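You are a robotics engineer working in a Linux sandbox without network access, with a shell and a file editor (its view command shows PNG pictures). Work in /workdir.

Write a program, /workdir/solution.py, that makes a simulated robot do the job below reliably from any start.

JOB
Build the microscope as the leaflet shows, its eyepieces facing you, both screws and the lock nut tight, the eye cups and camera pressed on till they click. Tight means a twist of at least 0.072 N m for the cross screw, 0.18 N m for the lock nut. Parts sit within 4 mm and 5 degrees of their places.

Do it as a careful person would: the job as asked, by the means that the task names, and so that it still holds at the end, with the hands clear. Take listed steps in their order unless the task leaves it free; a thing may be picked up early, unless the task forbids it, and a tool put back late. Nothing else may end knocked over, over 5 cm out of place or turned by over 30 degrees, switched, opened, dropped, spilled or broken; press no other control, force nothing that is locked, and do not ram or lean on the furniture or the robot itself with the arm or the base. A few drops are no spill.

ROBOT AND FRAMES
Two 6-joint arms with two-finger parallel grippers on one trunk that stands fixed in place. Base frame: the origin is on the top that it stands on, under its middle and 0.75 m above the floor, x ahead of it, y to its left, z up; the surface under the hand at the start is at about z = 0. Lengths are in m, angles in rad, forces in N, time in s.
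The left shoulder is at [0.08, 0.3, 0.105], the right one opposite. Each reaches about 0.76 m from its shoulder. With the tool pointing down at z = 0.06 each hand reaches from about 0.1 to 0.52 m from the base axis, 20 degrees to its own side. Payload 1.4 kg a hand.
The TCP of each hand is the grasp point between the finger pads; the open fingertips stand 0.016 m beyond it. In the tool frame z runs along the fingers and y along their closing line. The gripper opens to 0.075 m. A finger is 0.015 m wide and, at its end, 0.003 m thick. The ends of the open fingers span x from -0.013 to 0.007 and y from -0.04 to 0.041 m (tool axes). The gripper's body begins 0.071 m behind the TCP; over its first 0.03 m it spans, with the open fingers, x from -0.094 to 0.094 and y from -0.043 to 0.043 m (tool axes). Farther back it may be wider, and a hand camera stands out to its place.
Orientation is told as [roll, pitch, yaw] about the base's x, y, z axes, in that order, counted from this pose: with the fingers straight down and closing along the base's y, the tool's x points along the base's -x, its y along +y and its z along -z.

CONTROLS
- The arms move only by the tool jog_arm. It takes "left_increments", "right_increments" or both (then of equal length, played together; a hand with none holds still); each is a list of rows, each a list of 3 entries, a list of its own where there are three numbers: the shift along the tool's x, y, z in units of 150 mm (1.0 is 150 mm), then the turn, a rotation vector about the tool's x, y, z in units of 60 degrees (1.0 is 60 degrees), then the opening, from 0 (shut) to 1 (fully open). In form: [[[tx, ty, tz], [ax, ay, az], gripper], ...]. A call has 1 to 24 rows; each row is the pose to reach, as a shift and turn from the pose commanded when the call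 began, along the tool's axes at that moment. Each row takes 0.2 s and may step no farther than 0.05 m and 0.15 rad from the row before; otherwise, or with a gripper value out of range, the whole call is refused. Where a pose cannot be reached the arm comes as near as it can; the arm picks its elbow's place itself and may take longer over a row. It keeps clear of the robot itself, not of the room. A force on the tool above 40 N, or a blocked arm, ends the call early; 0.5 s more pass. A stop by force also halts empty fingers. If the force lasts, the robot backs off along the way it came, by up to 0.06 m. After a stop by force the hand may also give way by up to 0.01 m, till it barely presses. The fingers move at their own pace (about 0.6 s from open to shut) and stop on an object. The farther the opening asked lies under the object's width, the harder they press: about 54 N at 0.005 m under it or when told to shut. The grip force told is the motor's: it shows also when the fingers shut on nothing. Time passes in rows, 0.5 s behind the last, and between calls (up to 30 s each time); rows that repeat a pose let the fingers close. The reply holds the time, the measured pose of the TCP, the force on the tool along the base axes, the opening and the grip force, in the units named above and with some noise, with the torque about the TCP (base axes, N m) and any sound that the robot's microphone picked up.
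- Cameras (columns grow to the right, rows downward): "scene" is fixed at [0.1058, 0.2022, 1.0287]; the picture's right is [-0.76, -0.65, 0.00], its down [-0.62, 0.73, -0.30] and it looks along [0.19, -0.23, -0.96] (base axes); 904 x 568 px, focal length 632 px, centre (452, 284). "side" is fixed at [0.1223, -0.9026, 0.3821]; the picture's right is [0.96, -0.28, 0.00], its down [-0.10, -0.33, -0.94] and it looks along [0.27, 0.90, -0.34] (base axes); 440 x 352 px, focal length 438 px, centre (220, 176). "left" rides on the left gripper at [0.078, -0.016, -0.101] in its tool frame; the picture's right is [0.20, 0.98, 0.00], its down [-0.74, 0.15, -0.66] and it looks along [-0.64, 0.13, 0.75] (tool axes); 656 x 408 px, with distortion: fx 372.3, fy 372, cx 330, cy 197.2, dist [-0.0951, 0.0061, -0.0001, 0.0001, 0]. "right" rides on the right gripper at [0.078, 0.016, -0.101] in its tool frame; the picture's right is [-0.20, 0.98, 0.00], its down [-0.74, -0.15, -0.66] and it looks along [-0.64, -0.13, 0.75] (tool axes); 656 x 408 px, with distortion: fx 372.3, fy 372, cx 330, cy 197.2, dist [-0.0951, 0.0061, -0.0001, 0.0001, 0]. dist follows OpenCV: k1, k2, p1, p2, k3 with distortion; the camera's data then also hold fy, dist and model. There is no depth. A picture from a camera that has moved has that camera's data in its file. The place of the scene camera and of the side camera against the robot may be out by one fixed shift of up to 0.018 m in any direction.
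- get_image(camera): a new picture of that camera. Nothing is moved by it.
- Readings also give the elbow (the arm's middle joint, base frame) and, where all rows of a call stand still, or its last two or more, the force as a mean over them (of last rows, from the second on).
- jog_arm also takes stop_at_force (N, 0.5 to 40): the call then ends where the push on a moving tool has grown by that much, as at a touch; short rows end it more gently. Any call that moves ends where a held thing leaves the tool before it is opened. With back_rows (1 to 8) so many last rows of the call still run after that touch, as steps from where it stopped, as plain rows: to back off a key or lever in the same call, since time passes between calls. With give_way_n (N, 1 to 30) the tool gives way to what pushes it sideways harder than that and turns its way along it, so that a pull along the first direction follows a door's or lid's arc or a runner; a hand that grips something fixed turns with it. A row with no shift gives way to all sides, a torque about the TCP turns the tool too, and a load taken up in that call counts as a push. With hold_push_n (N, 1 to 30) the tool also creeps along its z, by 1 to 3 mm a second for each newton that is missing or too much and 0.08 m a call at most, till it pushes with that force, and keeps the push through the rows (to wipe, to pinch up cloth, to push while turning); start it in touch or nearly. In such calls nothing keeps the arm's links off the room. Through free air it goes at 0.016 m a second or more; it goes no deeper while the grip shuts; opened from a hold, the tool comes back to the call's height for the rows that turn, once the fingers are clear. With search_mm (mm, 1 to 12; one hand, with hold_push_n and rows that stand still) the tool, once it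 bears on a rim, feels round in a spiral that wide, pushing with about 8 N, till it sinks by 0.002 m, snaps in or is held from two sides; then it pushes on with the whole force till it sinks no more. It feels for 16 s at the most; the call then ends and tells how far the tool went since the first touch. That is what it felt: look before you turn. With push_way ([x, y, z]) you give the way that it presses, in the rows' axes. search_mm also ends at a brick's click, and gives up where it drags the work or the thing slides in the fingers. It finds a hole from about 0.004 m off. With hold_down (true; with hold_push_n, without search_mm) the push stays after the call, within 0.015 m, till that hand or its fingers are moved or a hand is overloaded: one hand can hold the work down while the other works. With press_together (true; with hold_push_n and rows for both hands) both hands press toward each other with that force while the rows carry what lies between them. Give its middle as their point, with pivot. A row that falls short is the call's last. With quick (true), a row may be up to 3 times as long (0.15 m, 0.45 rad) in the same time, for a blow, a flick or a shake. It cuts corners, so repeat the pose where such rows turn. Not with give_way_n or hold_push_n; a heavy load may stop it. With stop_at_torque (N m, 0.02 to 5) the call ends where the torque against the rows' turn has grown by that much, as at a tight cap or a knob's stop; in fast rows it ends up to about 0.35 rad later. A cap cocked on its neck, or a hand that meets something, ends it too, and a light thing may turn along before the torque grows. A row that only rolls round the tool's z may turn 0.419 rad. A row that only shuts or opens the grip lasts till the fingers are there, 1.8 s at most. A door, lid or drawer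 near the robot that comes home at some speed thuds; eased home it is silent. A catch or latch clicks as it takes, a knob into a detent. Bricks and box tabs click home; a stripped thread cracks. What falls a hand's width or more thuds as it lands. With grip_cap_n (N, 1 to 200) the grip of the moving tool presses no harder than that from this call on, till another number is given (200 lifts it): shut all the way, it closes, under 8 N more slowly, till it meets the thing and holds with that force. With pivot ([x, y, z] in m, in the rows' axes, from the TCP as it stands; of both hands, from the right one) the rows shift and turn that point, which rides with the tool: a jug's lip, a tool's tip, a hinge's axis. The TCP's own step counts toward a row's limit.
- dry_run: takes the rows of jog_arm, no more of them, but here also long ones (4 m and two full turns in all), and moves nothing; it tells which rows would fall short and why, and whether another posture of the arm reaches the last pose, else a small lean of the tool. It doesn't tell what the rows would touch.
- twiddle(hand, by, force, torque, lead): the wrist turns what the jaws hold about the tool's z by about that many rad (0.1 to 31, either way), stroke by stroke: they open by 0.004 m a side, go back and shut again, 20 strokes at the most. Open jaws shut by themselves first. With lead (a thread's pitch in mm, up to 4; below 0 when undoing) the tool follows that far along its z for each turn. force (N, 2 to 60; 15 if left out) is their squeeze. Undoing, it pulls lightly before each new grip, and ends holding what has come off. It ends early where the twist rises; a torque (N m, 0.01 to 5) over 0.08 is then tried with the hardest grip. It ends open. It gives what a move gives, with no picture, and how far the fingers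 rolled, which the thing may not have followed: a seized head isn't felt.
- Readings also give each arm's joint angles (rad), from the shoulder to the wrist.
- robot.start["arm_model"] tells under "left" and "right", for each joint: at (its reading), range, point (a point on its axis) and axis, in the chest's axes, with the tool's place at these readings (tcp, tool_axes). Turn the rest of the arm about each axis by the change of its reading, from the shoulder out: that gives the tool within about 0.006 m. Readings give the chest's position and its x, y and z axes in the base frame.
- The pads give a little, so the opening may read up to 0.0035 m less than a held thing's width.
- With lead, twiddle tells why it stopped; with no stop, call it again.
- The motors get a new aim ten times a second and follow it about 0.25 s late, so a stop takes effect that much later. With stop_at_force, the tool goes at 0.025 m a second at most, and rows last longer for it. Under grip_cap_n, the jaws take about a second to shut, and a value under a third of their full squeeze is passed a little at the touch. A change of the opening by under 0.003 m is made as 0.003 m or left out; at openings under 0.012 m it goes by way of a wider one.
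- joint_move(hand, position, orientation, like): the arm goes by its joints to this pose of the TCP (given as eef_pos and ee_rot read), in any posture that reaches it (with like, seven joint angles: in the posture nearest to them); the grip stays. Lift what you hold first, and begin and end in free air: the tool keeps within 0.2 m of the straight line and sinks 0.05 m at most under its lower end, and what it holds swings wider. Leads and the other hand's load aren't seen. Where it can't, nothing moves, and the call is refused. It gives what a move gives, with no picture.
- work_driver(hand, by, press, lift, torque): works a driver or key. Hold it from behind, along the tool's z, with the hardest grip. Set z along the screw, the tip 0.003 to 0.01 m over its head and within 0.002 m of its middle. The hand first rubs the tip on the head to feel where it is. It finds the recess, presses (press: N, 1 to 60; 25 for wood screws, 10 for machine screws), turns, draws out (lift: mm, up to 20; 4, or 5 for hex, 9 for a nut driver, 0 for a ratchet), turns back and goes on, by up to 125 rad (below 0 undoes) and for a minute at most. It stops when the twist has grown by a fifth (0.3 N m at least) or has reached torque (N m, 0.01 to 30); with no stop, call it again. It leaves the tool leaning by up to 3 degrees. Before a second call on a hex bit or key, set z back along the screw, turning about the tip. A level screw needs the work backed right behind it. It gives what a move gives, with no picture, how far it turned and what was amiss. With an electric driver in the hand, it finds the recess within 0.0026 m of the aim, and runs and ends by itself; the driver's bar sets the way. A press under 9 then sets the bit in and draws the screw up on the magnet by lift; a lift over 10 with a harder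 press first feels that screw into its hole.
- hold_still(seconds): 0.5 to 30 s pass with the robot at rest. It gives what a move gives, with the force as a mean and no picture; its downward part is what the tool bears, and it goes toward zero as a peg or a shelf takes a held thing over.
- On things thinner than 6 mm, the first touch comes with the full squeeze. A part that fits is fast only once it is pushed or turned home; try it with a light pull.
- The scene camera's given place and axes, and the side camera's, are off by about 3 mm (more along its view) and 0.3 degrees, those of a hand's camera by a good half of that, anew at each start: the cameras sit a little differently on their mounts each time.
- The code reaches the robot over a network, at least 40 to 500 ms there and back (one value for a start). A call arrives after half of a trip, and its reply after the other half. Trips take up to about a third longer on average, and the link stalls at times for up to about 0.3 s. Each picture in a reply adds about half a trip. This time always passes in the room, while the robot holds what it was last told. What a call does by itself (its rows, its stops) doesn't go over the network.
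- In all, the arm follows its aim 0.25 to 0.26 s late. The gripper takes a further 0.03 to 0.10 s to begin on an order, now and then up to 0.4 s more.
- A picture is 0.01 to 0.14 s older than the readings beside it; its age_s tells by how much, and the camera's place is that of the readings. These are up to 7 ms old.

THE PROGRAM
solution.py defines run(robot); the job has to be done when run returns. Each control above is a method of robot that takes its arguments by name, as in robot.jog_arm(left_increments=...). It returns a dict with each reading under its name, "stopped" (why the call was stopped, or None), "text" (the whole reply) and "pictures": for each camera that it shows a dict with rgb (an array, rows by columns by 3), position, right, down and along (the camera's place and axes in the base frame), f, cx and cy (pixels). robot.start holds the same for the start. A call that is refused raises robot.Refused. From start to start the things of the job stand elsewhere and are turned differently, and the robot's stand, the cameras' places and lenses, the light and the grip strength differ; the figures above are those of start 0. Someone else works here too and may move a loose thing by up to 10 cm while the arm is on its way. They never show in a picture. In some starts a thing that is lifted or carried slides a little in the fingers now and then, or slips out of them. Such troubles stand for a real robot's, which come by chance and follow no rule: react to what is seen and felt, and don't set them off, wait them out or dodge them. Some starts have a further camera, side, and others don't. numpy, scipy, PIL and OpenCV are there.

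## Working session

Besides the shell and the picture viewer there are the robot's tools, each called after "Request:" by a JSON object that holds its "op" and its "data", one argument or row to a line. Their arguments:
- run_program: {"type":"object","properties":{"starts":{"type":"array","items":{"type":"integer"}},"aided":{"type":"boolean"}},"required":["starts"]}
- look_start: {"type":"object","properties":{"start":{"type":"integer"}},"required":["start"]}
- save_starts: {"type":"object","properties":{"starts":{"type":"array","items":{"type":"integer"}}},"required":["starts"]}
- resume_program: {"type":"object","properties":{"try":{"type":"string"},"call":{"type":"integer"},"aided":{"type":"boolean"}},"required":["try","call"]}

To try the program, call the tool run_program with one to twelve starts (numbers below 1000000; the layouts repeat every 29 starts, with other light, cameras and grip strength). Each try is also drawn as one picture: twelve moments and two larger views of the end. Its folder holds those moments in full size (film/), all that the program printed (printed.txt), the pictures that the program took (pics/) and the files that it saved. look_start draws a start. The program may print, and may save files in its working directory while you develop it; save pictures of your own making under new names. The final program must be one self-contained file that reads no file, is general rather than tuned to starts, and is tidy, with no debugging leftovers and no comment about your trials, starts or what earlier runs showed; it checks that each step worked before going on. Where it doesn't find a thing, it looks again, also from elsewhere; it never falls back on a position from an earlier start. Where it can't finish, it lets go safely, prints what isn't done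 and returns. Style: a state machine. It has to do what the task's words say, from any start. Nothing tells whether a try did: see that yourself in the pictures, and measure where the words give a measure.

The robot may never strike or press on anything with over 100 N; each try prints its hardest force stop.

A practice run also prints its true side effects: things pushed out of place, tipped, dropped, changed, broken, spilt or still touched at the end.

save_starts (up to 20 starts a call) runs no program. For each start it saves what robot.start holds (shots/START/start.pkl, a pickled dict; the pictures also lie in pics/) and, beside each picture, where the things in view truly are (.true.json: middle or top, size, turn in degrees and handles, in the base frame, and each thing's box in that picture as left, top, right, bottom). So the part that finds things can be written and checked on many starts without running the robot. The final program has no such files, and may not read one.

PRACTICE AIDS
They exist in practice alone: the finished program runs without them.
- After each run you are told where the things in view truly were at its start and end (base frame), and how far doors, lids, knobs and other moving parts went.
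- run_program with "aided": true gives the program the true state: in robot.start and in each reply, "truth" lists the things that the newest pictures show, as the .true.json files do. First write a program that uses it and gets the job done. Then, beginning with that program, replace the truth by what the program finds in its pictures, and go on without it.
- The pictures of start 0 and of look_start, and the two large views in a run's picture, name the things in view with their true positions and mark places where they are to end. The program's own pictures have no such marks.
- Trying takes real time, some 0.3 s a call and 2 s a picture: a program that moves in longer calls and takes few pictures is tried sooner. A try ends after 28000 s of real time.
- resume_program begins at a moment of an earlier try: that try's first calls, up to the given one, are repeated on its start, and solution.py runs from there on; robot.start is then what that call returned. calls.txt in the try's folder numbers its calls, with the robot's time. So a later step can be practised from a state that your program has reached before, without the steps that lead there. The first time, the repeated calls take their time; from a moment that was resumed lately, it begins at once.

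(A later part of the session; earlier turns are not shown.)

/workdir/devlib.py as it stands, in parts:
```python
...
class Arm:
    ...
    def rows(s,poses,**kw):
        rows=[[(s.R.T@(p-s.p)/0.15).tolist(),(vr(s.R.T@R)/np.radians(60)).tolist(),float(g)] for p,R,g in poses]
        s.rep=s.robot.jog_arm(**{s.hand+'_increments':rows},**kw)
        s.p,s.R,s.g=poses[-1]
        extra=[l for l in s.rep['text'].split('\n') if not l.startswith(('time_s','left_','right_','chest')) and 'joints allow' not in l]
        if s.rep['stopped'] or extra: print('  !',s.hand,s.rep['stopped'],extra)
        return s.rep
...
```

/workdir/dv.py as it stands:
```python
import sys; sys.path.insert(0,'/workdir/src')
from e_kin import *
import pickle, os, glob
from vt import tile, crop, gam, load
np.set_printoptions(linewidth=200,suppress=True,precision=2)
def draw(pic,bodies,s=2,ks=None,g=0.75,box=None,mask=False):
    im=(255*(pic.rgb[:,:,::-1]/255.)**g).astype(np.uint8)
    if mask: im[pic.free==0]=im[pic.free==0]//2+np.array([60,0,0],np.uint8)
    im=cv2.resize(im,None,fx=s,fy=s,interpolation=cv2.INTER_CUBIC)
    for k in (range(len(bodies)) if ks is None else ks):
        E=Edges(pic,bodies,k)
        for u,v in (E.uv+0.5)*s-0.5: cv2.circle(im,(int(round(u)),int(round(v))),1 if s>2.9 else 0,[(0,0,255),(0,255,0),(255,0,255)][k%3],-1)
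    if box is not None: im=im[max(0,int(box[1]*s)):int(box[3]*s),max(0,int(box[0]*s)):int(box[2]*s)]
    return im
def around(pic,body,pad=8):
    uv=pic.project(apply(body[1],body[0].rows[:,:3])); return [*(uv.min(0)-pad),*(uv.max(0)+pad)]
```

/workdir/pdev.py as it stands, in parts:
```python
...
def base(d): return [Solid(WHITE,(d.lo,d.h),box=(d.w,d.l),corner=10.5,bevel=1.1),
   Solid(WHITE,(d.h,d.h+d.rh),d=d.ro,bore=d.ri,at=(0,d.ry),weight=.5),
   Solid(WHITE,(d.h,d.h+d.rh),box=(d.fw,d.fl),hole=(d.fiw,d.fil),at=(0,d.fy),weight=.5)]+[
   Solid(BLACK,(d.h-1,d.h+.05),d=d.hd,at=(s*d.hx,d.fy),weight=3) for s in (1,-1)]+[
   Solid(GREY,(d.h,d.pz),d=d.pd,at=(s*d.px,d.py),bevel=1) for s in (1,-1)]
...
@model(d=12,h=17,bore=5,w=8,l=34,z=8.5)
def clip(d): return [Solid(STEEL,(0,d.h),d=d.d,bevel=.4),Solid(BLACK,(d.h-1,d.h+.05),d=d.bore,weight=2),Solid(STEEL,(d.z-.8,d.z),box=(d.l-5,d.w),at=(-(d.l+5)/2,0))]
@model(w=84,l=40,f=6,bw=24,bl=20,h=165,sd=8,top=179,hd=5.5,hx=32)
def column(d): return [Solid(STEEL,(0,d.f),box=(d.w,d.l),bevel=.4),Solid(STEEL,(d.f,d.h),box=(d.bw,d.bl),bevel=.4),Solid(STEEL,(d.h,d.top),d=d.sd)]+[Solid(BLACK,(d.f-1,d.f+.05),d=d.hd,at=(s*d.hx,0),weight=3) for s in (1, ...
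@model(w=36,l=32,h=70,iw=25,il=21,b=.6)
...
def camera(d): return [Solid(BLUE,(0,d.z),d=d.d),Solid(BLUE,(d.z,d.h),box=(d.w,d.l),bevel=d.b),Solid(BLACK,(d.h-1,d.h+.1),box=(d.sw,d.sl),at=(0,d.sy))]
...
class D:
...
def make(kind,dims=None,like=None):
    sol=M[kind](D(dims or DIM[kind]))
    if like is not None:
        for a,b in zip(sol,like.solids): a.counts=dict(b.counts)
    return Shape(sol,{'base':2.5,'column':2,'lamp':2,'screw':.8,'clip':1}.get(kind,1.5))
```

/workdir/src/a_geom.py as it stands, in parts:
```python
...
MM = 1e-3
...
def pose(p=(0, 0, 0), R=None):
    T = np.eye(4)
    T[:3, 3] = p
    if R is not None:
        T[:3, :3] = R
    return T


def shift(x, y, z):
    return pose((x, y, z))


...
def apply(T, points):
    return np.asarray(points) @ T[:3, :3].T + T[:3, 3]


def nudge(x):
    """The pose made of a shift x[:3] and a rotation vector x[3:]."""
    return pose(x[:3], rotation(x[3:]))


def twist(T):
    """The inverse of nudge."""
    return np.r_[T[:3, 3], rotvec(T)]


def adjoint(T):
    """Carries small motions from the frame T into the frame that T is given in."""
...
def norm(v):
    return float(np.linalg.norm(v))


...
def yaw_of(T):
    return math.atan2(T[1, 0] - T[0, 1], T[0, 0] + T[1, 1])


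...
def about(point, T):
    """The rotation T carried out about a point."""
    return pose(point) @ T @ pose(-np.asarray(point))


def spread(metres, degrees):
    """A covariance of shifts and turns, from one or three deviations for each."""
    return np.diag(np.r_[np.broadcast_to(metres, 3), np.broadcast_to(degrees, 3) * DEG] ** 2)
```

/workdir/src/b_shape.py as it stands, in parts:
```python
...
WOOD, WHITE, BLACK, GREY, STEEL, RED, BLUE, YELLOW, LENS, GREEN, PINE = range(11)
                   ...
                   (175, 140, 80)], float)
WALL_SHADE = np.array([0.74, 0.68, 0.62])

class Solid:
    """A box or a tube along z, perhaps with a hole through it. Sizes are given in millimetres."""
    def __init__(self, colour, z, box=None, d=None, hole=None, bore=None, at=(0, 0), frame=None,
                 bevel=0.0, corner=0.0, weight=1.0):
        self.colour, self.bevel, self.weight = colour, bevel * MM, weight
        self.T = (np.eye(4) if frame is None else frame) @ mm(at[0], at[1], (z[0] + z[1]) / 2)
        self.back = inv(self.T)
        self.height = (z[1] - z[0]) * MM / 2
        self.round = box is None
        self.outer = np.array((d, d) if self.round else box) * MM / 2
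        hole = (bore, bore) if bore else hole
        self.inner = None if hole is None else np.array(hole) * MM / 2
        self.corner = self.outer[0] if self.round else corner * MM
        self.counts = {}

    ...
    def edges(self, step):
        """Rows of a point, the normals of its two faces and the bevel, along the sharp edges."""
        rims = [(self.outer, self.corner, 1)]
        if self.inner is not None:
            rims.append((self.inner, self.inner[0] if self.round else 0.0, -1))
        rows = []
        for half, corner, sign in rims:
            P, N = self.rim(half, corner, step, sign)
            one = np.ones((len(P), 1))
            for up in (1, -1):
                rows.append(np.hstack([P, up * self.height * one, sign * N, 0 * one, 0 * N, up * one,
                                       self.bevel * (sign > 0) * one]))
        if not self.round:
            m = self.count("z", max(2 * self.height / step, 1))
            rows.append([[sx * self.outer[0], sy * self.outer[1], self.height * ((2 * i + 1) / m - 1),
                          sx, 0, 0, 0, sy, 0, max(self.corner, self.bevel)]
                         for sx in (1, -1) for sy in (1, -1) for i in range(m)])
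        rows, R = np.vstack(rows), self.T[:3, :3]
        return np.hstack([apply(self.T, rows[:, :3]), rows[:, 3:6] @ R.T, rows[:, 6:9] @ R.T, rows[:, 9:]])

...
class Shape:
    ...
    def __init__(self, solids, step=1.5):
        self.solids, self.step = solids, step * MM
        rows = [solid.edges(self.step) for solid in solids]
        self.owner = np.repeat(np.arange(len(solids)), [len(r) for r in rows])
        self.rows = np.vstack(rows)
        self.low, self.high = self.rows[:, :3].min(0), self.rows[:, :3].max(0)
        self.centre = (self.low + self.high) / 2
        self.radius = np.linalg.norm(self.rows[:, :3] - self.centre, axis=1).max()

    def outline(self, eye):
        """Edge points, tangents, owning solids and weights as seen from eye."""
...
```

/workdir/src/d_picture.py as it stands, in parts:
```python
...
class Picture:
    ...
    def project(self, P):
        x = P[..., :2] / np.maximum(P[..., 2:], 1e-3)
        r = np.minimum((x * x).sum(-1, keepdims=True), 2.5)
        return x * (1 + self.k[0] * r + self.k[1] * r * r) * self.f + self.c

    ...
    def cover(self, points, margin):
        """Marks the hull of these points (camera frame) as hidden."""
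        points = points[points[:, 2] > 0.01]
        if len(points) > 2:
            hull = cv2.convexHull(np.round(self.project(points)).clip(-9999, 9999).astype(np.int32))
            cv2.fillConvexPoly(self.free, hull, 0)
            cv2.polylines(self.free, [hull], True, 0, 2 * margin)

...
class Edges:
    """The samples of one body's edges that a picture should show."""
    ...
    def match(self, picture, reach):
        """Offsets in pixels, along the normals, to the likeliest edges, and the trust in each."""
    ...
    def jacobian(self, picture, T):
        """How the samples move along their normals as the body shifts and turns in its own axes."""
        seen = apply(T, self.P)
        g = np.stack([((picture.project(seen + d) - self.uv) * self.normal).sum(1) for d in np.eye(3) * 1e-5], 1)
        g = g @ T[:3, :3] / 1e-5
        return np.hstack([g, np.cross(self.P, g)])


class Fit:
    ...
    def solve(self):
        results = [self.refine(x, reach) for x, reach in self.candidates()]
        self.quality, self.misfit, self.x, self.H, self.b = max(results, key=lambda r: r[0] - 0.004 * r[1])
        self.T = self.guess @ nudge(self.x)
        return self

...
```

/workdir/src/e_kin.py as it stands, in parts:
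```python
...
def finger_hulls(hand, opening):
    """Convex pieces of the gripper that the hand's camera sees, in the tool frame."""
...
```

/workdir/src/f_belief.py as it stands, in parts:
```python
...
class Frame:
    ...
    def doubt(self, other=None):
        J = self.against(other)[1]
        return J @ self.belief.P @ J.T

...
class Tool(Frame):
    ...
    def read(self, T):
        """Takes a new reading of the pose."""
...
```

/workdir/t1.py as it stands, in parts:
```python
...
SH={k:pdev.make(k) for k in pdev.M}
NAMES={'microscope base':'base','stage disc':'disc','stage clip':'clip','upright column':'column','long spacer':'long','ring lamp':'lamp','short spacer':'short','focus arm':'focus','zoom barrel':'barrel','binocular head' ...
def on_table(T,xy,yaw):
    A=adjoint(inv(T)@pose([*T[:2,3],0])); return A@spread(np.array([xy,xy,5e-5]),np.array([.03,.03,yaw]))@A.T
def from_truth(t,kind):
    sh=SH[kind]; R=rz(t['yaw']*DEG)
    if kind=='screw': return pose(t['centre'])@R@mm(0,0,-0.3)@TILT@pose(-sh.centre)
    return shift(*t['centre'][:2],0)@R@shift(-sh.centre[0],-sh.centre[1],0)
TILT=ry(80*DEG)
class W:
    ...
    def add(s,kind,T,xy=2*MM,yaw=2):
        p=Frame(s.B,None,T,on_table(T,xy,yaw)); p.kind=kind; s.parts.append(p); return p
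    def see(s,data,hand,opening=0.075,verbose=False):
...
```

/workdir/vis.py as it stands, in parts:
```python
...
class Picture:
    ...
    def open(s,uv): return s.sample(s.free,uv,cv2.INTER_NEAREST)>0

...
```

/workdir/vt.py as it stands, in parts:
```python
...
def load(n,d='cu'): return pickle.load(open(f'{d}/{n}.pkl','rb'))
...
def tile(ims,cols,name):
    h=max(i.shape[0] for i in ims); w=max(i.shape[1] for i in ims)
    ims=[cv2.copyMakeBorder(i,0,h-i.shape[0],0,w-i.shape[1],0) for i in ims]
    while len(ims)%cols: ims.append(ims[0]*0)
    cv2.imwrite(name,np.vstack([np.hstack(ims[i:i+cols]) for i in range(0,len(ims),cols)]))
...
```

View /workdir/v/a.png

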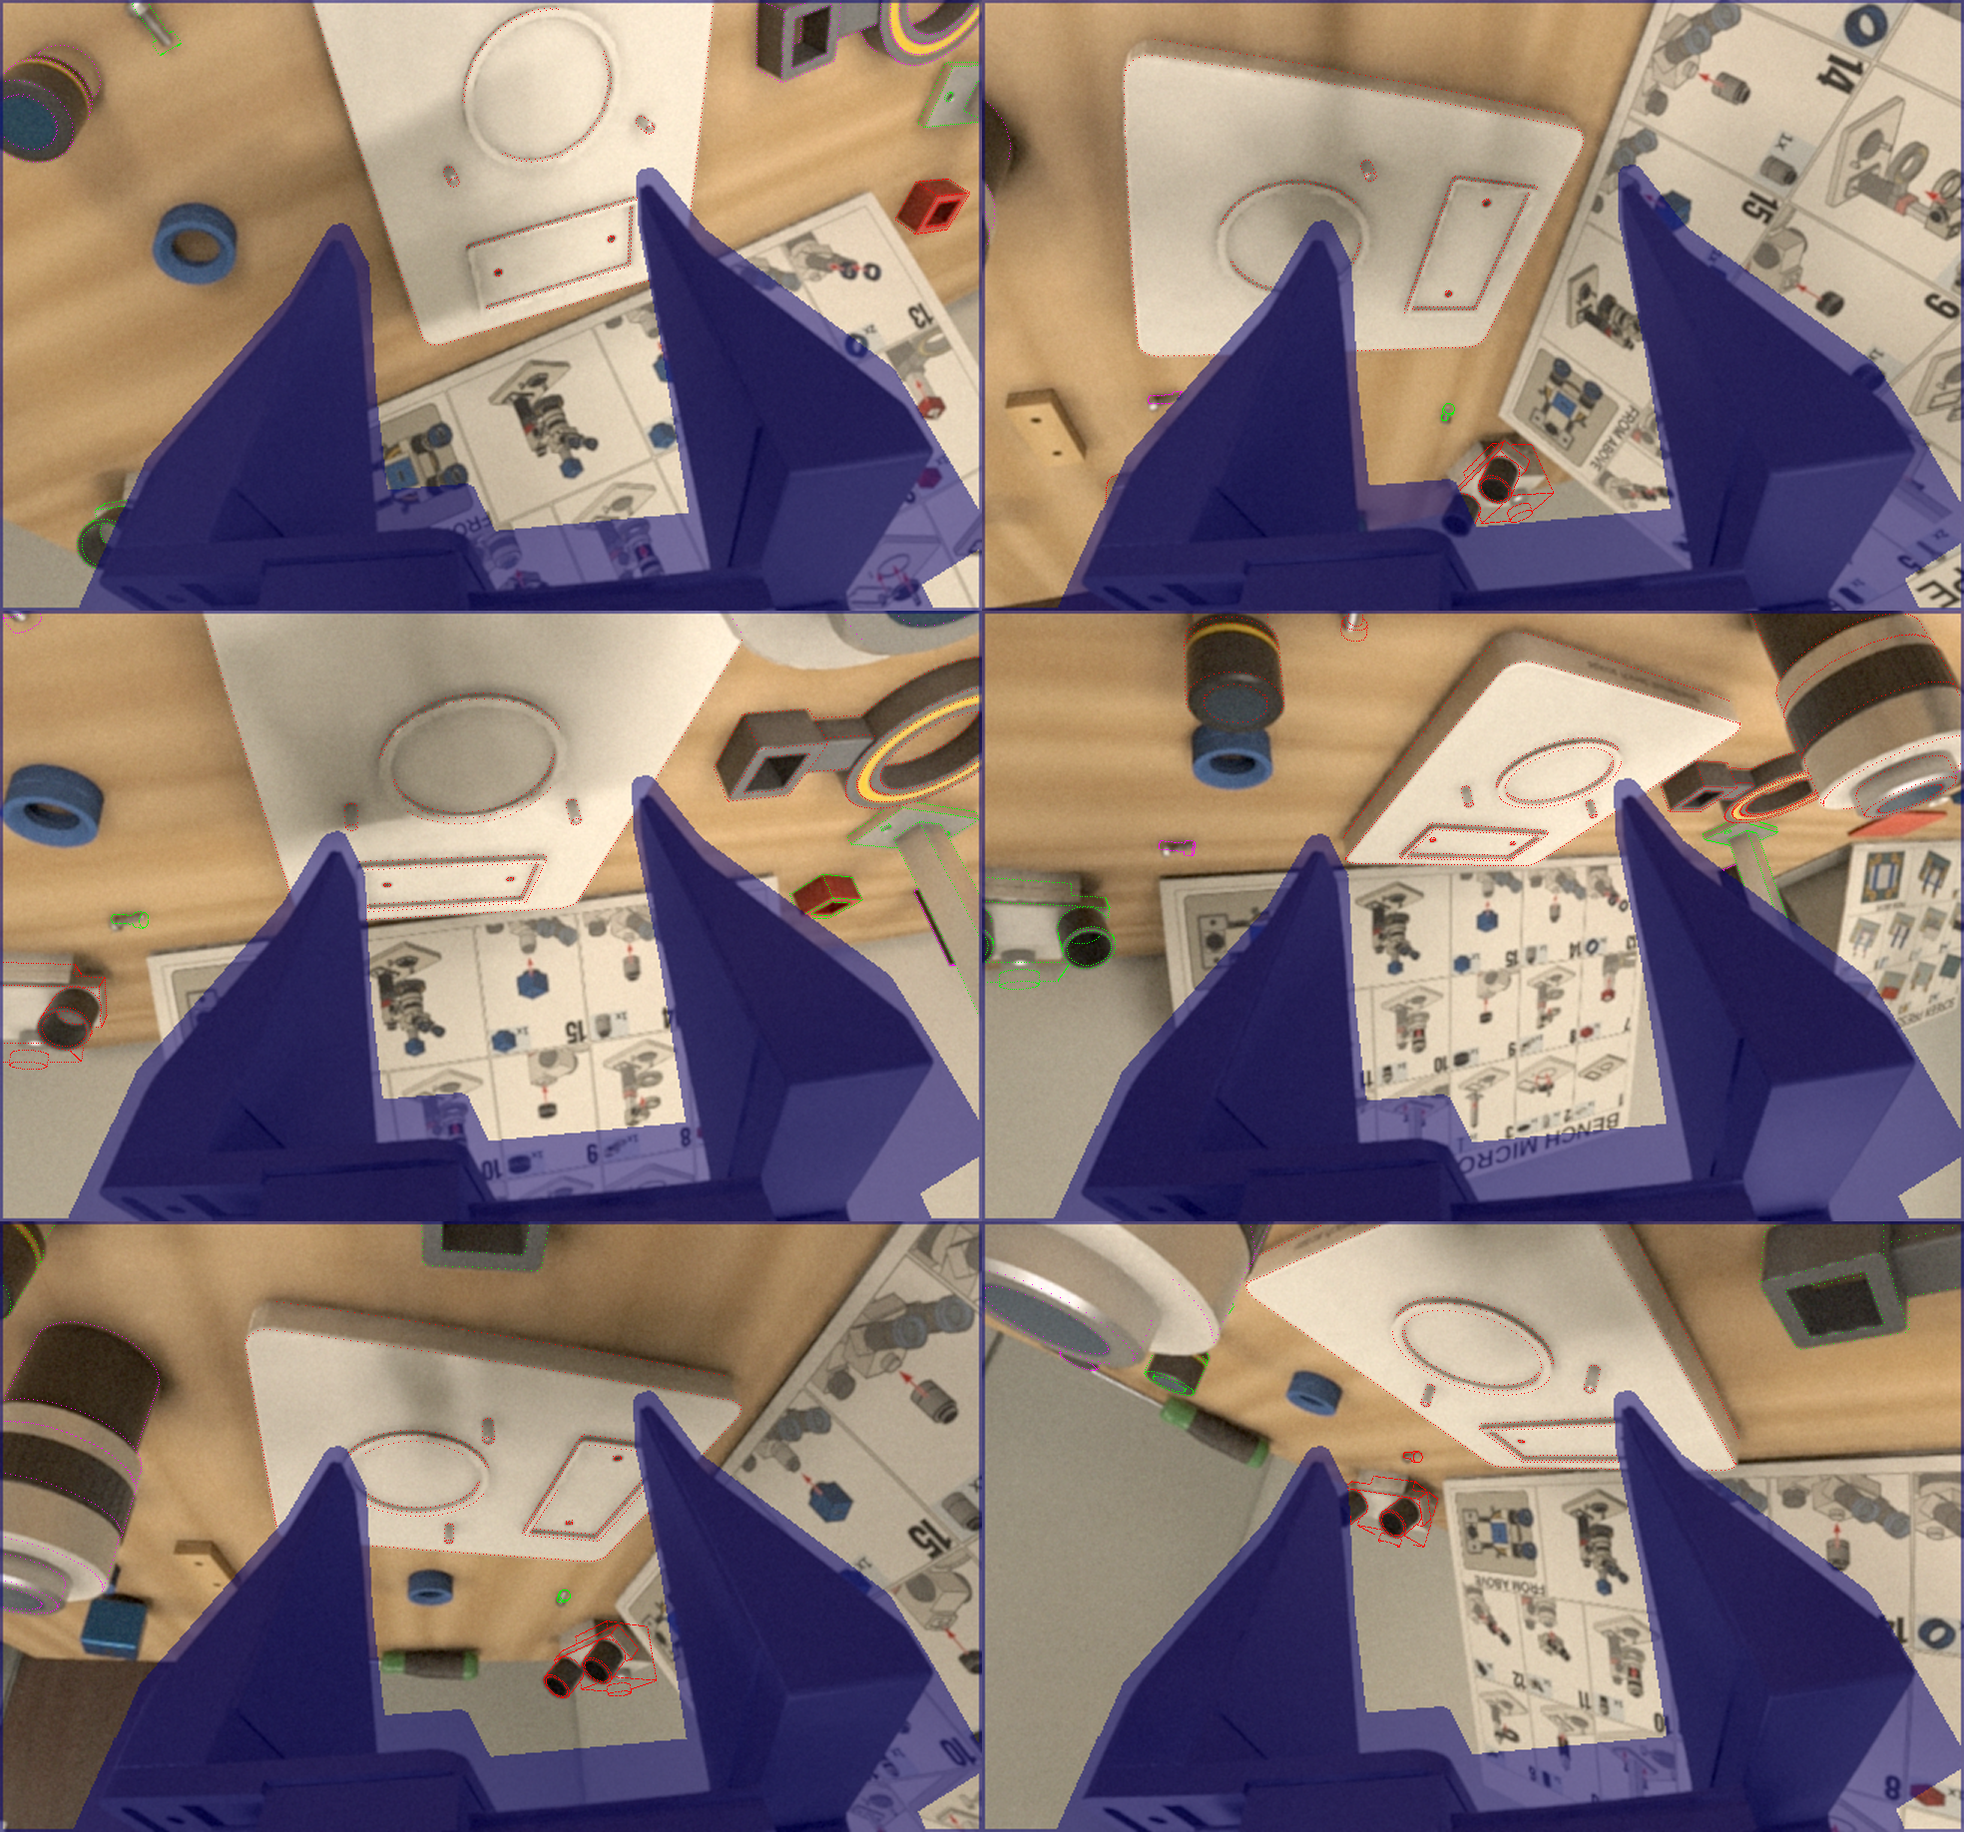

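```bash
cd /workdir; sed -i 's/^TILT=ry(80\*DEG)/TILT=ry(-80*DEG)/' t1.py
python3 - <<'EOF'
import json
json.dump({'head':dict(h=44,top=52,w=52,l=52,bt=14),'barrel':dict(z0=40,z1=52,z2=70,z3=92,d4=36,d5=26)},open('/workdir/dims.json','w'))
EOF
cat > t2.py <<'EOF'
# collect calibrated views
from t1 import *
import re
def sets():
    for st in (5,21,25):
        tr=pickle.load(open(f'runs/008_start{st}/truth.pkl','rb'))
        yield st,tr,[(load(f'cal_{k}',f'runs/008_start{st}/d'),'right') for k in range(60)],[]
    tr=json.load(open('shots/0/pics/000_scene.true.json')); tr=tr if isinstance(tr,list) else tr['things']
    fs=sorted((f for f in glob.glob('cu/*.pkl') if 'grip' not in f),key=lambda f:'base' not in f)
    L=[pickle.load(open(f,'rb')) for f in fs]
    yield 0,[t for t in tr if t['name']!='stage disc'],[(d,d['hand']) for d in L],[('nut',.272,.064,0),('cup',.284,-.185,0),('camera',.149,-.221,None),('block',.22,-.218,None),('driver',.39,-.447,180),('disc',.175,.202,0),('disc',.14,.13,0)]
out={}
for st,tr,pics,extra in sets():
    w=W()
    for t in tr:
        if t['name'] in NAMES: k=NAMES[t['name']]; w.add(k,from_truth(t,k))
    for d,h in pics: w.see(d,h)
    for k,x,y,yaw in extra:
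        best=(0,None)
        for d,h in pics:
            pic=Picture(d); tool=w.tool[h]; tool.read(pic.told@inv(MOUNT[h])); C=inv(tool.camera.T)
            c=apply(C,[x,y,0.01]); uv=pic.project(c)
            if not(c[2]<.3 and 60<uv[0]<600 and 40<uv[1]<150): continue
            for a in ([yaw] if yaw is not None else range(0,180,20)):
                T=shift(x,y,0)@rz(a*DEG); f=Fit(pic,[(SH[k],C@T)],on_table(T,10*MM,8)+spread(.5*MM,.2))
                if f.amount>20 and f.solve().quality*f.amount**.3>best[0]: best=(f.quality*f.amount**.3,inv(C)@f.T,f.quality)
        if best[1] is not None:
            print(k,best[2],best[1][:3,3]*1e3,yaw_of(best[1])/DEG)
            if best[2]>.35: w.add(k,shift(*best[1][:2,3],0)@rz(yaw_of(best[1])))
    V=[]
    for d,h in pics:
        pic,b,o=w.see(d,h); V.append((d,h,w.tool[h].camera.T,w.tool[h].camera.local,w.tool[h].camera.doubt(w.parts[0])))
    out[st]=([(p.kind,p.T) for p in w.parts],[(({k:v for k,v in d.items() if k!='rep'}),*r) for d,*r in V])
    for h in HANDS:
        t=w.tool[h]; print(st,h,t.offsets.x/DEG,t.give.x/DEG,twist(inv(MOUNT[h])@t.camera.local)*[1e3,1e3,1e3,57,57,57],twist(t.root.local)*[1e3,1e3,1e3,57,57,57])
pickle.dump(out,open('views.pkl','wb'))
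EOF
python3 t2.py
cat > t3.py <<'EOF'
# fit dims of given kinds
from t1 import *
data=pickle.load(open('views.pkl','rb'))
def views(kind,most=40):
    out=[]; inst=[]
    for st,(parts,V) in data.items():
        for i,(k,T) in enumerate(parts):
            if k!=kind: continue
            inst.append(T.copy())
            for d,h,C,mount,cov in V:
                c=apply(inv(C)@T,SH[k].centre)
                if c[2]<.03 or norm(c)>.34 or norm(c[:2])>1.3*c[2]: continue
                pic=Picture(d)
                for hull in finger_hulls(h,.075): pic.cover(apply(inv(mount),hull),4)
                others=[(SH[a],inv(C)@b) for j,(a,b) in enumerate(parts) if j!=i and norm(b[:3,3]-C[:3,3])<norm(c)+.1]
                a=Edges(pic,[(SH[k],inv(C)@T)]+others,0).weight.sum()
                if a>12: out.append([a,pic,C,len(inst)-1,others,np.zeros(6)])
    out.sort(key=lambda v:-v[0]); return out[:most],inst
def fit(kind,fixed=(),reaches=(6,5,4,3,2.5,2,1.5,1.5,1.2,1.2),show=8):
    V,inst=views(kind); dims=pdev.DIM[kind]; free=[k for k in dims if k not in fixed]; m=len(free); n=m+3*len(inst)
    for r in reaches:
        sh=pdev.make(kind); var=[pdev.make(kind,{**dims,f:dims[f]+.01},sh) for f in free]
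        A=np.diag([.3]*m+[1e4,1e4,10]*len(inst)); b=np.zeros(n); qs=[]; back=[]
        for v in V:
            a,pic,C,i,others,x=v; T=nudge(x)@inv(C)@inst[i]
            E=Edges(pic,[(sh,T)]+others,0)
            if len(E.P)<5: continue
            res,tr=E.match(pic,r); J=E.jacobian(pic,T); eye=inv(T)[:3,3]; D=np.zeros((len(res),n))
            D[:,:m]=np.clip(np.stack([(J[:,:3]*(s.outline(eye)[0][E.index]-E.P)).sum(1)/.01 for s in var],1),-8,8)
            D[:,m+3*i:m+3*i+3]=(J@adjoint(inv(inst[i])@pose([*inst[i][:2,3],0])))[:,[0,1,5]]
            Jc=J@adjoint(inv(T)); w=tr*E.weight/(1+(res/(.7*r))**2)**2*.5; Wc=np.linalg.inv(spread(.35*MM,.1))
            Hi=np.linalg.inv((Jc.T*w)@Jc+Wc); B=(D.T*w)@Jc; g=(Jc.T*w)@res-Wc@x
            A+=(D.T*w)@D-B@Hi@B.T; b+=(D.T*w)@res-B@Hi@g; back.append((v,Hi,B,g)); qs.append((tr*(abs(res)<1.1))@E.weight/E.weight.sum())
        dx=np.linalg.solve(A,b)
        for f,d in zip(free,dx): dims[f]=round(dims[f]+float(np.clip(d,-2,2)),2)
        for i in range(len(inst)):
            d=dx[m+3*i:m+3*i+3]; inst[i]=shift(d[0],d[1],0)@about(inst[i][:3,3],rz(d[2]))@inst[i]
        for v,Hi,B,g in back: v[5]=v[5]+Hi@(g-B.T@dx)
    sd=np.sqrt(np.diag(np.linalg.inv(A)))
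    print(kind,len(V),'q',np.round(np.mean(qs),2),' '.join(f'{f}={dims[f]:.1f}'+(f'({s:.1f})' if s>.25 else '') for f,s in zip(free,sd)))
    json.dump(pdev.DIM,open('dims.json','w'))
    ims=[]; sh=pdev.make(kind)
    for a,pic,C,i,others,x in V[:2*show:2]:
        body=(sh,nudge(x)@inv(C)@inst[i]); box=np.clip(around(pic,body),0,[656,408,656,408]); s=330/max(box[2]-box[0],box[3]-box[1])
        ims.append(draw(pic,[body]+others,s,ks=[0],box=box))
    return ims
if __name__=='__main__':
    ims=[]; ks=sys.argv[2:]
    for k in ks:
        k,*fx=k.split(':'); ims+=fit(k,fixed=['b']+fx,show=int(sys.argv[1]))
    tile(ims,4,'v/a.png')
EOF
python3 t3.py 4 head barrel focus lamp column
```

```text
5 right [-0.27  0.61  0.17  1.94  1.63  3.28] [0.   0.02 0.01 0.56 1.48 0.65] [ 1.08 -1.2   1.01  0.08 -0.01 -0.07] [  68.39 -304.62  104.74   -0.11   -1.09   -0.09]
5 left [0. 0. 0. 0. 0. 0.] [0.  0.  0.  0.6 1.  1. ] [0. 0. 0. 0. 0. 0.] [ 60. 300. 105.   0.   0.   0.]
21 right [-0.28 -0.08  0.28  1.71  1.63  0.13] [0.   0.04 0.03 0.63 1.19 0.77] [-0.33  1.14 -0.06  0.07 -0.06 -0.04] [  68.82 -300.84  105.2    -0.13   -0.53   -0.25]
21 left [0. 0. 0. 0. 0. 0.] [0.  0.  0.  0.6 1.  1. ] [0. 0. 0. 0. 0. 0.] [ 60. 300. 105.   0.   0.   0.]
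25 right [ 0.3  -0.08  0.21  0.74 -2.2   2.05] [ 0.    0.04 -0.    0.43  1.07  1.13] [ 0.57  2.02 -3.4  -0.02  0.03 -0.02] [  63.23 -298.92  106.12    0.13   -0.26    0.35]
25 left [0. 0. 0. 0. 0. 0.] [0.  0.  0.  0.6 1.  1. ] [0. 0. 0. 0. 0. 0.] [ 60. 300. 105.   0.   0.   0.]
nut 0.9210332005246802 [271.46  62.34  -0.07] -0.014498132790413903
cup 0.7134062409719867 [ 279.38 -187.46    0.25] 0.08884480615060868
camera 0.5798344671826364 [ 144.22 -217.75    0.29] 27.215014728334868
block 0.48174037652777363 [ 222.14 -217.22    0.04] 91.08815831565045
driver 0.3571384039559519 [ 396.55 -451.31   -0.05] 177.07101858928468
disc 0.04879509981175119 [175.77 187.32   0.03] 0.42624489080473477
disc 0.12217869923126617 [161.95 151.35   0.02] 0.0037900565778543793
0 right [-0.09 -0.22  0.58  0.38 -0.17  3.26] [0.   0.03 0.03 0.42 1.16 1.32] [ 0.81 -0.29 -1.64 -0.18  0.   -0.02] [  63.04 -301.16  107.33   -0.19   -0.44   -0.05]
0 left [ 0.54  0.68  0.44  3.31 -2.23  1.8 ] [ 0.    0.02 -0.01  0.4   1.71  1.11] [-0.97  0.52  0.45  0.06  0.08  0.16] [ 73.24 298.76 102.33   0.07  -0.99   0.55]
head 31 q 0.52 w=55.7(0.3) l=49.4(0.3) h=44.7 bd=21.5(0.3) top=53.3(0.3) my=-51.5 mz=52.0 a=45.5 tl=28.2 td=28.2 ti=26.0 tx=31.0 bw=92.3 bl=27.0(0.4) bt=17.3(0.4)
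barrel 40 q 0.8 d0=49.1 z0=43.6 d1=58.5 z1=56.0 d2=58.6 z2=74.2 z3=91.2 d4=35.7 z4=101.7 d5=23.6
focus 10 q 0.78 w=36.1 l=32.2 h=49.9 iw=24.6 il=20.3 y=-90.1 ro=64.1 ri=50.9 rh=15.7 bw=38.0(0.5) by0=-17.3(0.3) by1=-56.4(0.3) bh=40.9(1.4) kd=32.9 ky=-36.8 kz=24.4 k0=19.0 k1=32.6
lamp 40 q 0.85 w=36.4 l=32.1 h=19.5 iw=24.1 il=20.3 y=-90.2 ro=90.1 ri=55.8 rh=15.8 yo=78.1 yi=67.7 nw=21.8 nh=13.2
column 36 q 0.77 w=85.6 l=40.3 f=1.4 bw=24.5 bl=20.3 h=164.1 sd=7.3 top=175.5 hd=5.1 hx=32.6
```

View /workdir/v/a.png

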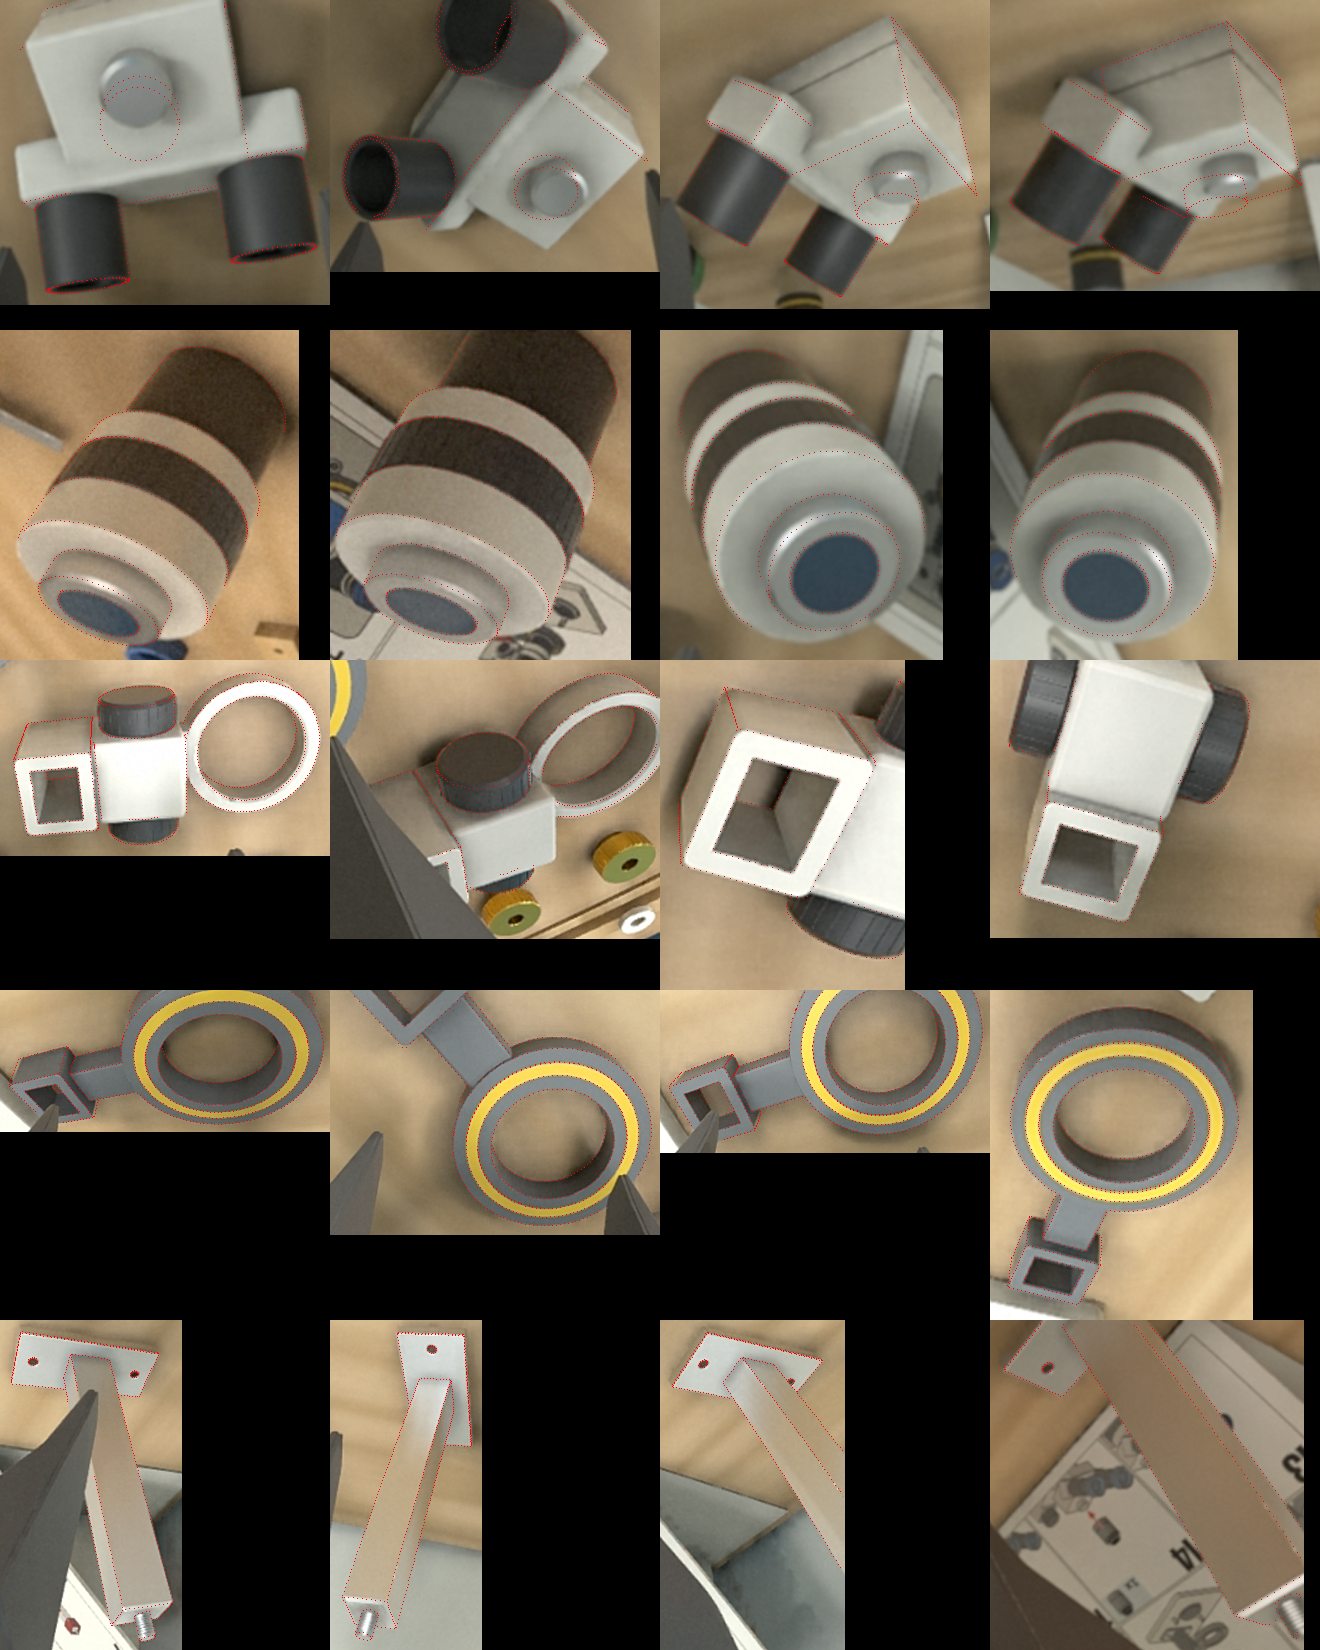

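```bash
cd /workdir; python3 - <<'EOF'
import json
s=open('src/b_shape.py').read()
s=s.replace("bevel=0.0, corner=0.0, weight=1.0):\n        self.colour, self.bevel, self.weight = colour, bevel * MM, weight","bevel=0.0, corner=0.0, weight=1.0, ends=(1, -1)):\n        self.colour, self.bevel, self.weight, self.ends = colour, bevel * MM, weight, ends")
s=s.replace("for up in (1, -1):\n                rows.append","for up in self.ends:\n                rows.append")
s=s.replace("self.low, self.high = self.rows[:, :3].min(0), self.rows[:, :3].max(0)","corners = np.vstack([apply(s.T, np.array([*s.outer, s.height]) * CORNERS) for s in solids])\n        self.low, self.high = corners.min(0), corners.max(0)")
s=s.replace("WALL_SHADE =","CORNERS = np.array([(x, y, z) for x in (-1, 1) for y in (-1, 1) for z in (-1, 1)])\nWALL_SHADE =")
s=s.replace("np.linalg.norm(self.rows[:, :3] - self.centre, axis=1).max()","np.linalg.norm(corners - self.centre, axis=1).max()")
open('src/b_shape.py','w').write(s)
p=open('pdev.py').read()
p=p.replace("Solid(STEEL,(0,d.f),box=(d.w,d.l),bevel=.4)","Solid(STEEL,(0,d.f),box=(d.w,d.l),bevel=.4,ends=(1,))")
p=p.replace("box=(d.l-5,d.w),at=(-(d.l+5)/2,0))","box=(d.l-5,d.w),at=(-(d.l+5)/2,0),ends=(1,))")
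p=p.replace("at=(s*d.hx,0),weight=3)","at=(s*d.hx,0),weight=3,ends=(1,))").replace("at=(s*d.hx,d.fy),weight=3)","at=(s*d.hx,d.fy),weight=3,ends=(1,))")
open('pdev.py','w').write(p)
d=json.load(open('dims.json')); d['head'].update(h=40,top=47,w=54,l=54); d['column'].update(f=6,w=84,hx=32,h=165,top=179); d['focus'].update(bh=46); json.dump(d,open('dims.json','w'))
EOF
python3 t3.py 2 head column focus clip eyepiece tube cup camera nut screw long short block driver
```

```text
head 31 q 0.65 w=56.7 l=52.6(0.3) h=37.5 bd=20.7(0.3) top=47.6(0.3) my=-50.1 mz=51.9 a=45.7 tl=28.2 td=28.2 ti=26.8 tx=31.0 bw=92.2 bl=27.4(0.3) bt=19.7
column 35 q 0.78 w=84.4 l=40.3 f=6.3 bw=24.0 bl=19.9 h=165.5 sd=7.3 top=177.0(0.3) hd=5.2 hx=32.1
focus 10 q 0.78 w=36.1 l=32.3 h=49.9 iw=24.5 il=20.3 y=-90.1 ro=64.1 ri=51.0 rh=15.7 bw=37.9(0.5) by0=-17.5(0.3) by1=-56.1(0.3) bh=43.8(1.2) kd=32.2 ky=-36.8 kz=24.3 k0=18.7 k1=32.9
clip 40 q 0.31 d=8.3 h=13.3(0.3) bore=3.4(0.3) w=8.2 l=34.6(0.3) z=8.4
eyepiece 40 q 0.71 d0=22.8 z0=19.8 d1=27.6 y0=25.0 y1=27.6 h=44.4 ld=17.9
tube 40 q 0.67 d=30.1 h=33.7 d1=21.5 top=41.0
cup 19 q 0.7 d=34.2 h=15.9 i=21.1
camera 6 q 0.82 w=41.0 l=40.6 z=8.2(0.8) h=45.1(0.4) d=32.1(0.9) sw=15.7 sl=5.5 sy=-0.3
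nut 14 q 0.93 d=32.4 h=15.9
screw 40 q 0.6 d=5.2 l=14.5 hd=7.8 top=18.0
long 16 q 0.81 w=35.0 l=31.5 h=70.4(0.3) iw=23.7(0.4) il=19.9(0.3)
short 5 q 0.84 w=36.5(0.5) l=31.7(0.4) h=19.3(0.5) iw=24.7(0.6) il=20.6(0.7)
block 14 q 0.8 w=64.0 l=24.1 h=11.1 x=18.0 hd=4.8Traceback (most recent call last):
  File "/workdir/t3.py", line 50, in <module>
    k,*fx=k.split(':'); ims+=fit(k,fixed=['b']+fx,show=int(sys.argv[1]))
                             ~~~^^^^^^^^^^^^^^^^^^^^^^^^^^^^^^^^^^^^^^^^
  File "/workdir/t3.py", line 29, in fit
    D[:,:m]=np.clip(np.stack([(J[:,:3]*(s.outline(eye)[0][E.index]-E.P)).sum(1)/.01 for s in var],1),-8,8)
                                        ~~~~~~~~~~~~~~~~~^^^^^^^^^
IndexError: index 510 is out of bounds for axis 0 with size 510
```

View /workdir/v/a.png

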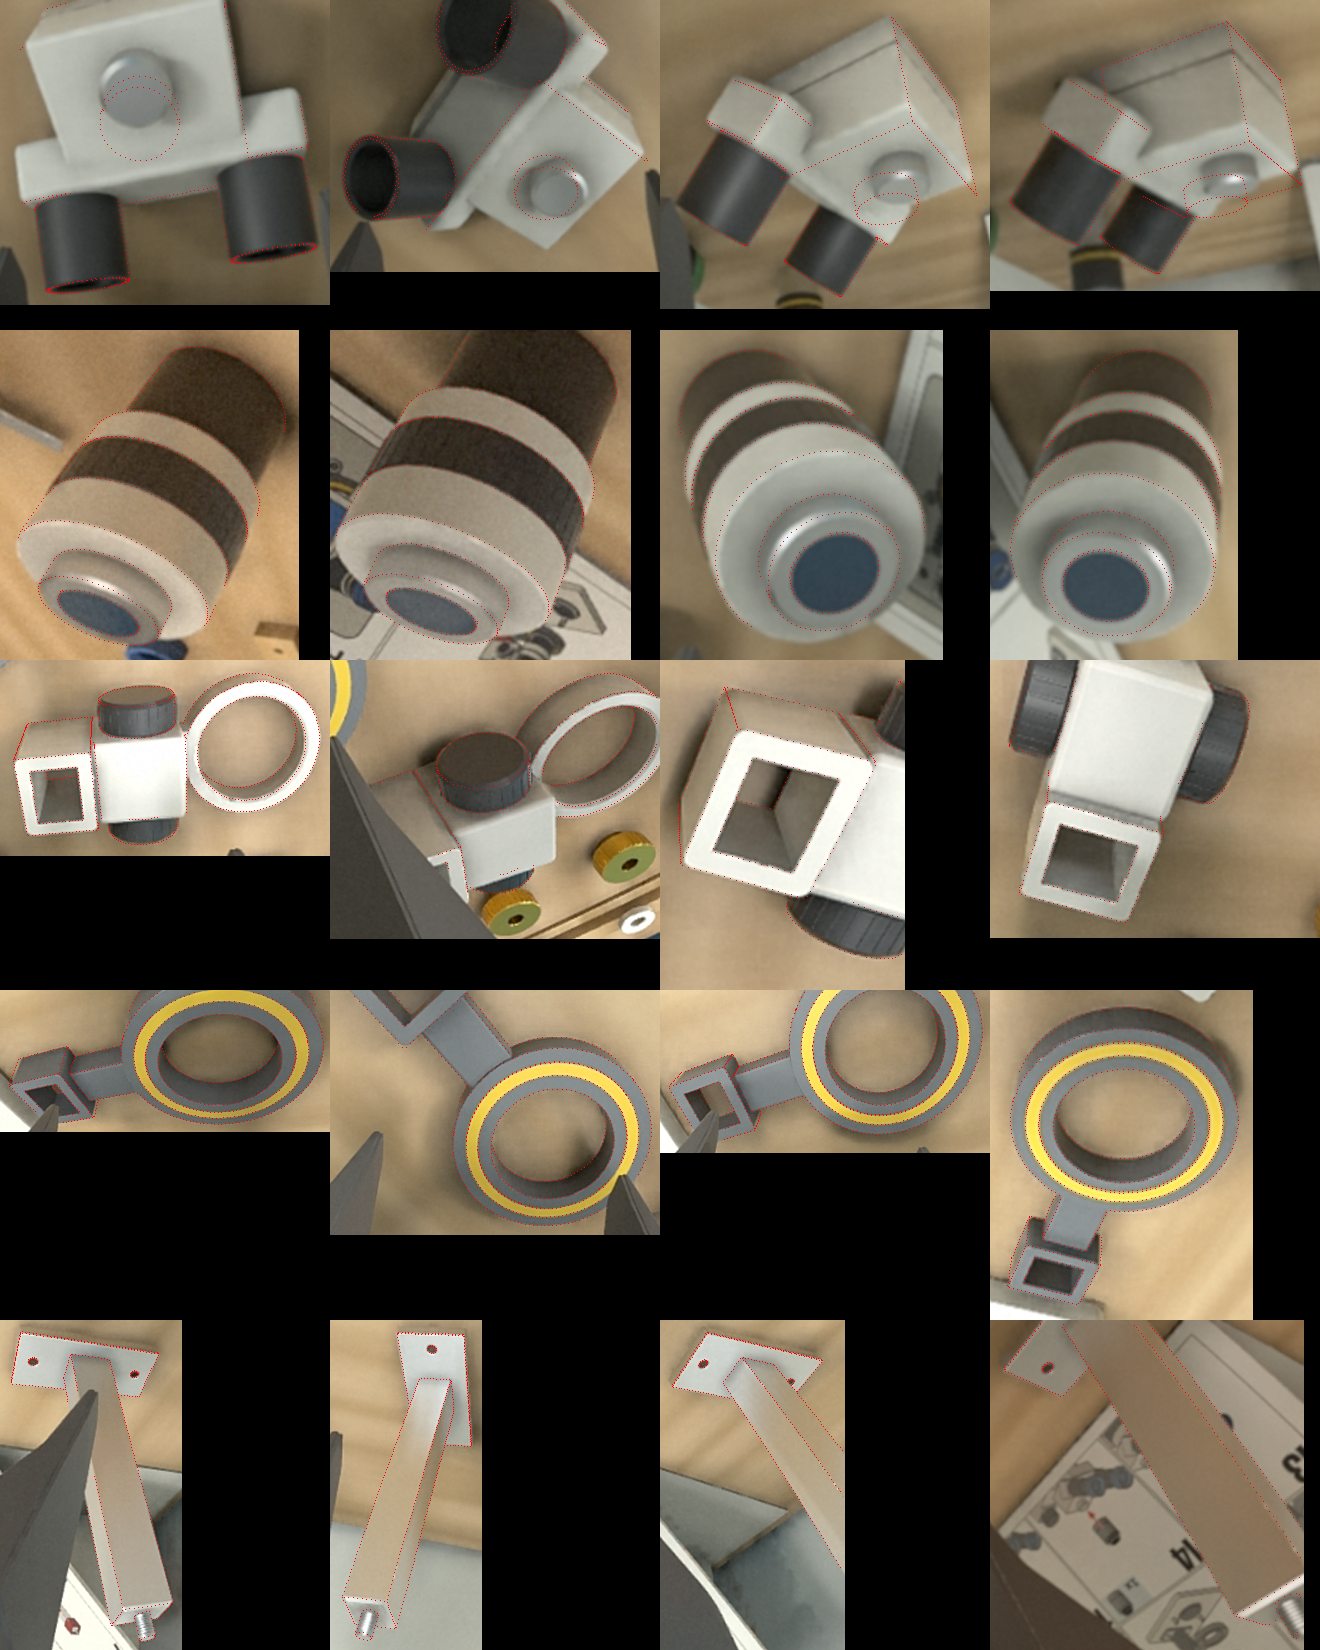

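```bash
cd /workdir; sed -i 's/at=(-(d.l+5)\/2,0)/at=((d.l+5)\/2,0)/' pdev.py; python3 - <<'EOF'
import json
d=json.load(open('dims.json')); d['clip']=dict(d=12,h=17,bore=5,w=8,l=34,z=8.5); d['head'].update(ti=24); json.dump(d,open('dims.json','w'))
s=open('t3.py').read().replace("s=330/","s=260/").replace("tile(ims,4","tile(ims,6"); open('t3.py','w').write(s)
EOF
python3 t2.py >/dev/null; python3 t3.py 3 head:ti clip eyepiece tube cup camera screw base:w:l:h
```

```text
head 31 q 0.65 w=56.6 l=52.6(0.3) h=37.5 bd=22.3(0.3) top=47.2 my=-49.9 mz=52.0 a=45.3 tl=28.1 td=28.3 tx=31.0 bw=92.1 bl=27.2(0.3) bt=19.8
clip 40 q 0.79 d=11.9 h=17.0 bore=4.7 w=8.2 l=34.0 z=8.2
eyepiece 40 q 0.68 d0=22.8 z0=20.1 d1=27.5 y0=25.2 y1=27.9 h=44.6 ld=17.8
tube 40 q 0.68 d=30.1 h=33.7 d1=21.5 top=41.0
cup 20 q 0.71 d=34.2 h=15.9 i=21.0(0.3)
camera 6 q 0.82 w=41.0 l=40.6 z=7.8(0.8) h=44.9(0.4) d=32.5(0.9) sw=15.7 sl=5.5 sy=-0.2
screw 40 q 0.62 d=5.1 l=14.4 hd=7.8 top=17.7
base 40 q 0.83 lo=2.6 rh=3.0 ro=69.5 ri=60.1 ry=-30.0 fw=91.1 fl=47.0 fiw=84.3 fil=40.1 fy=60.1 hd=4.4 hx=31.9 pd=5.1 px=46.0 py=-6.0 pz=28.7
```

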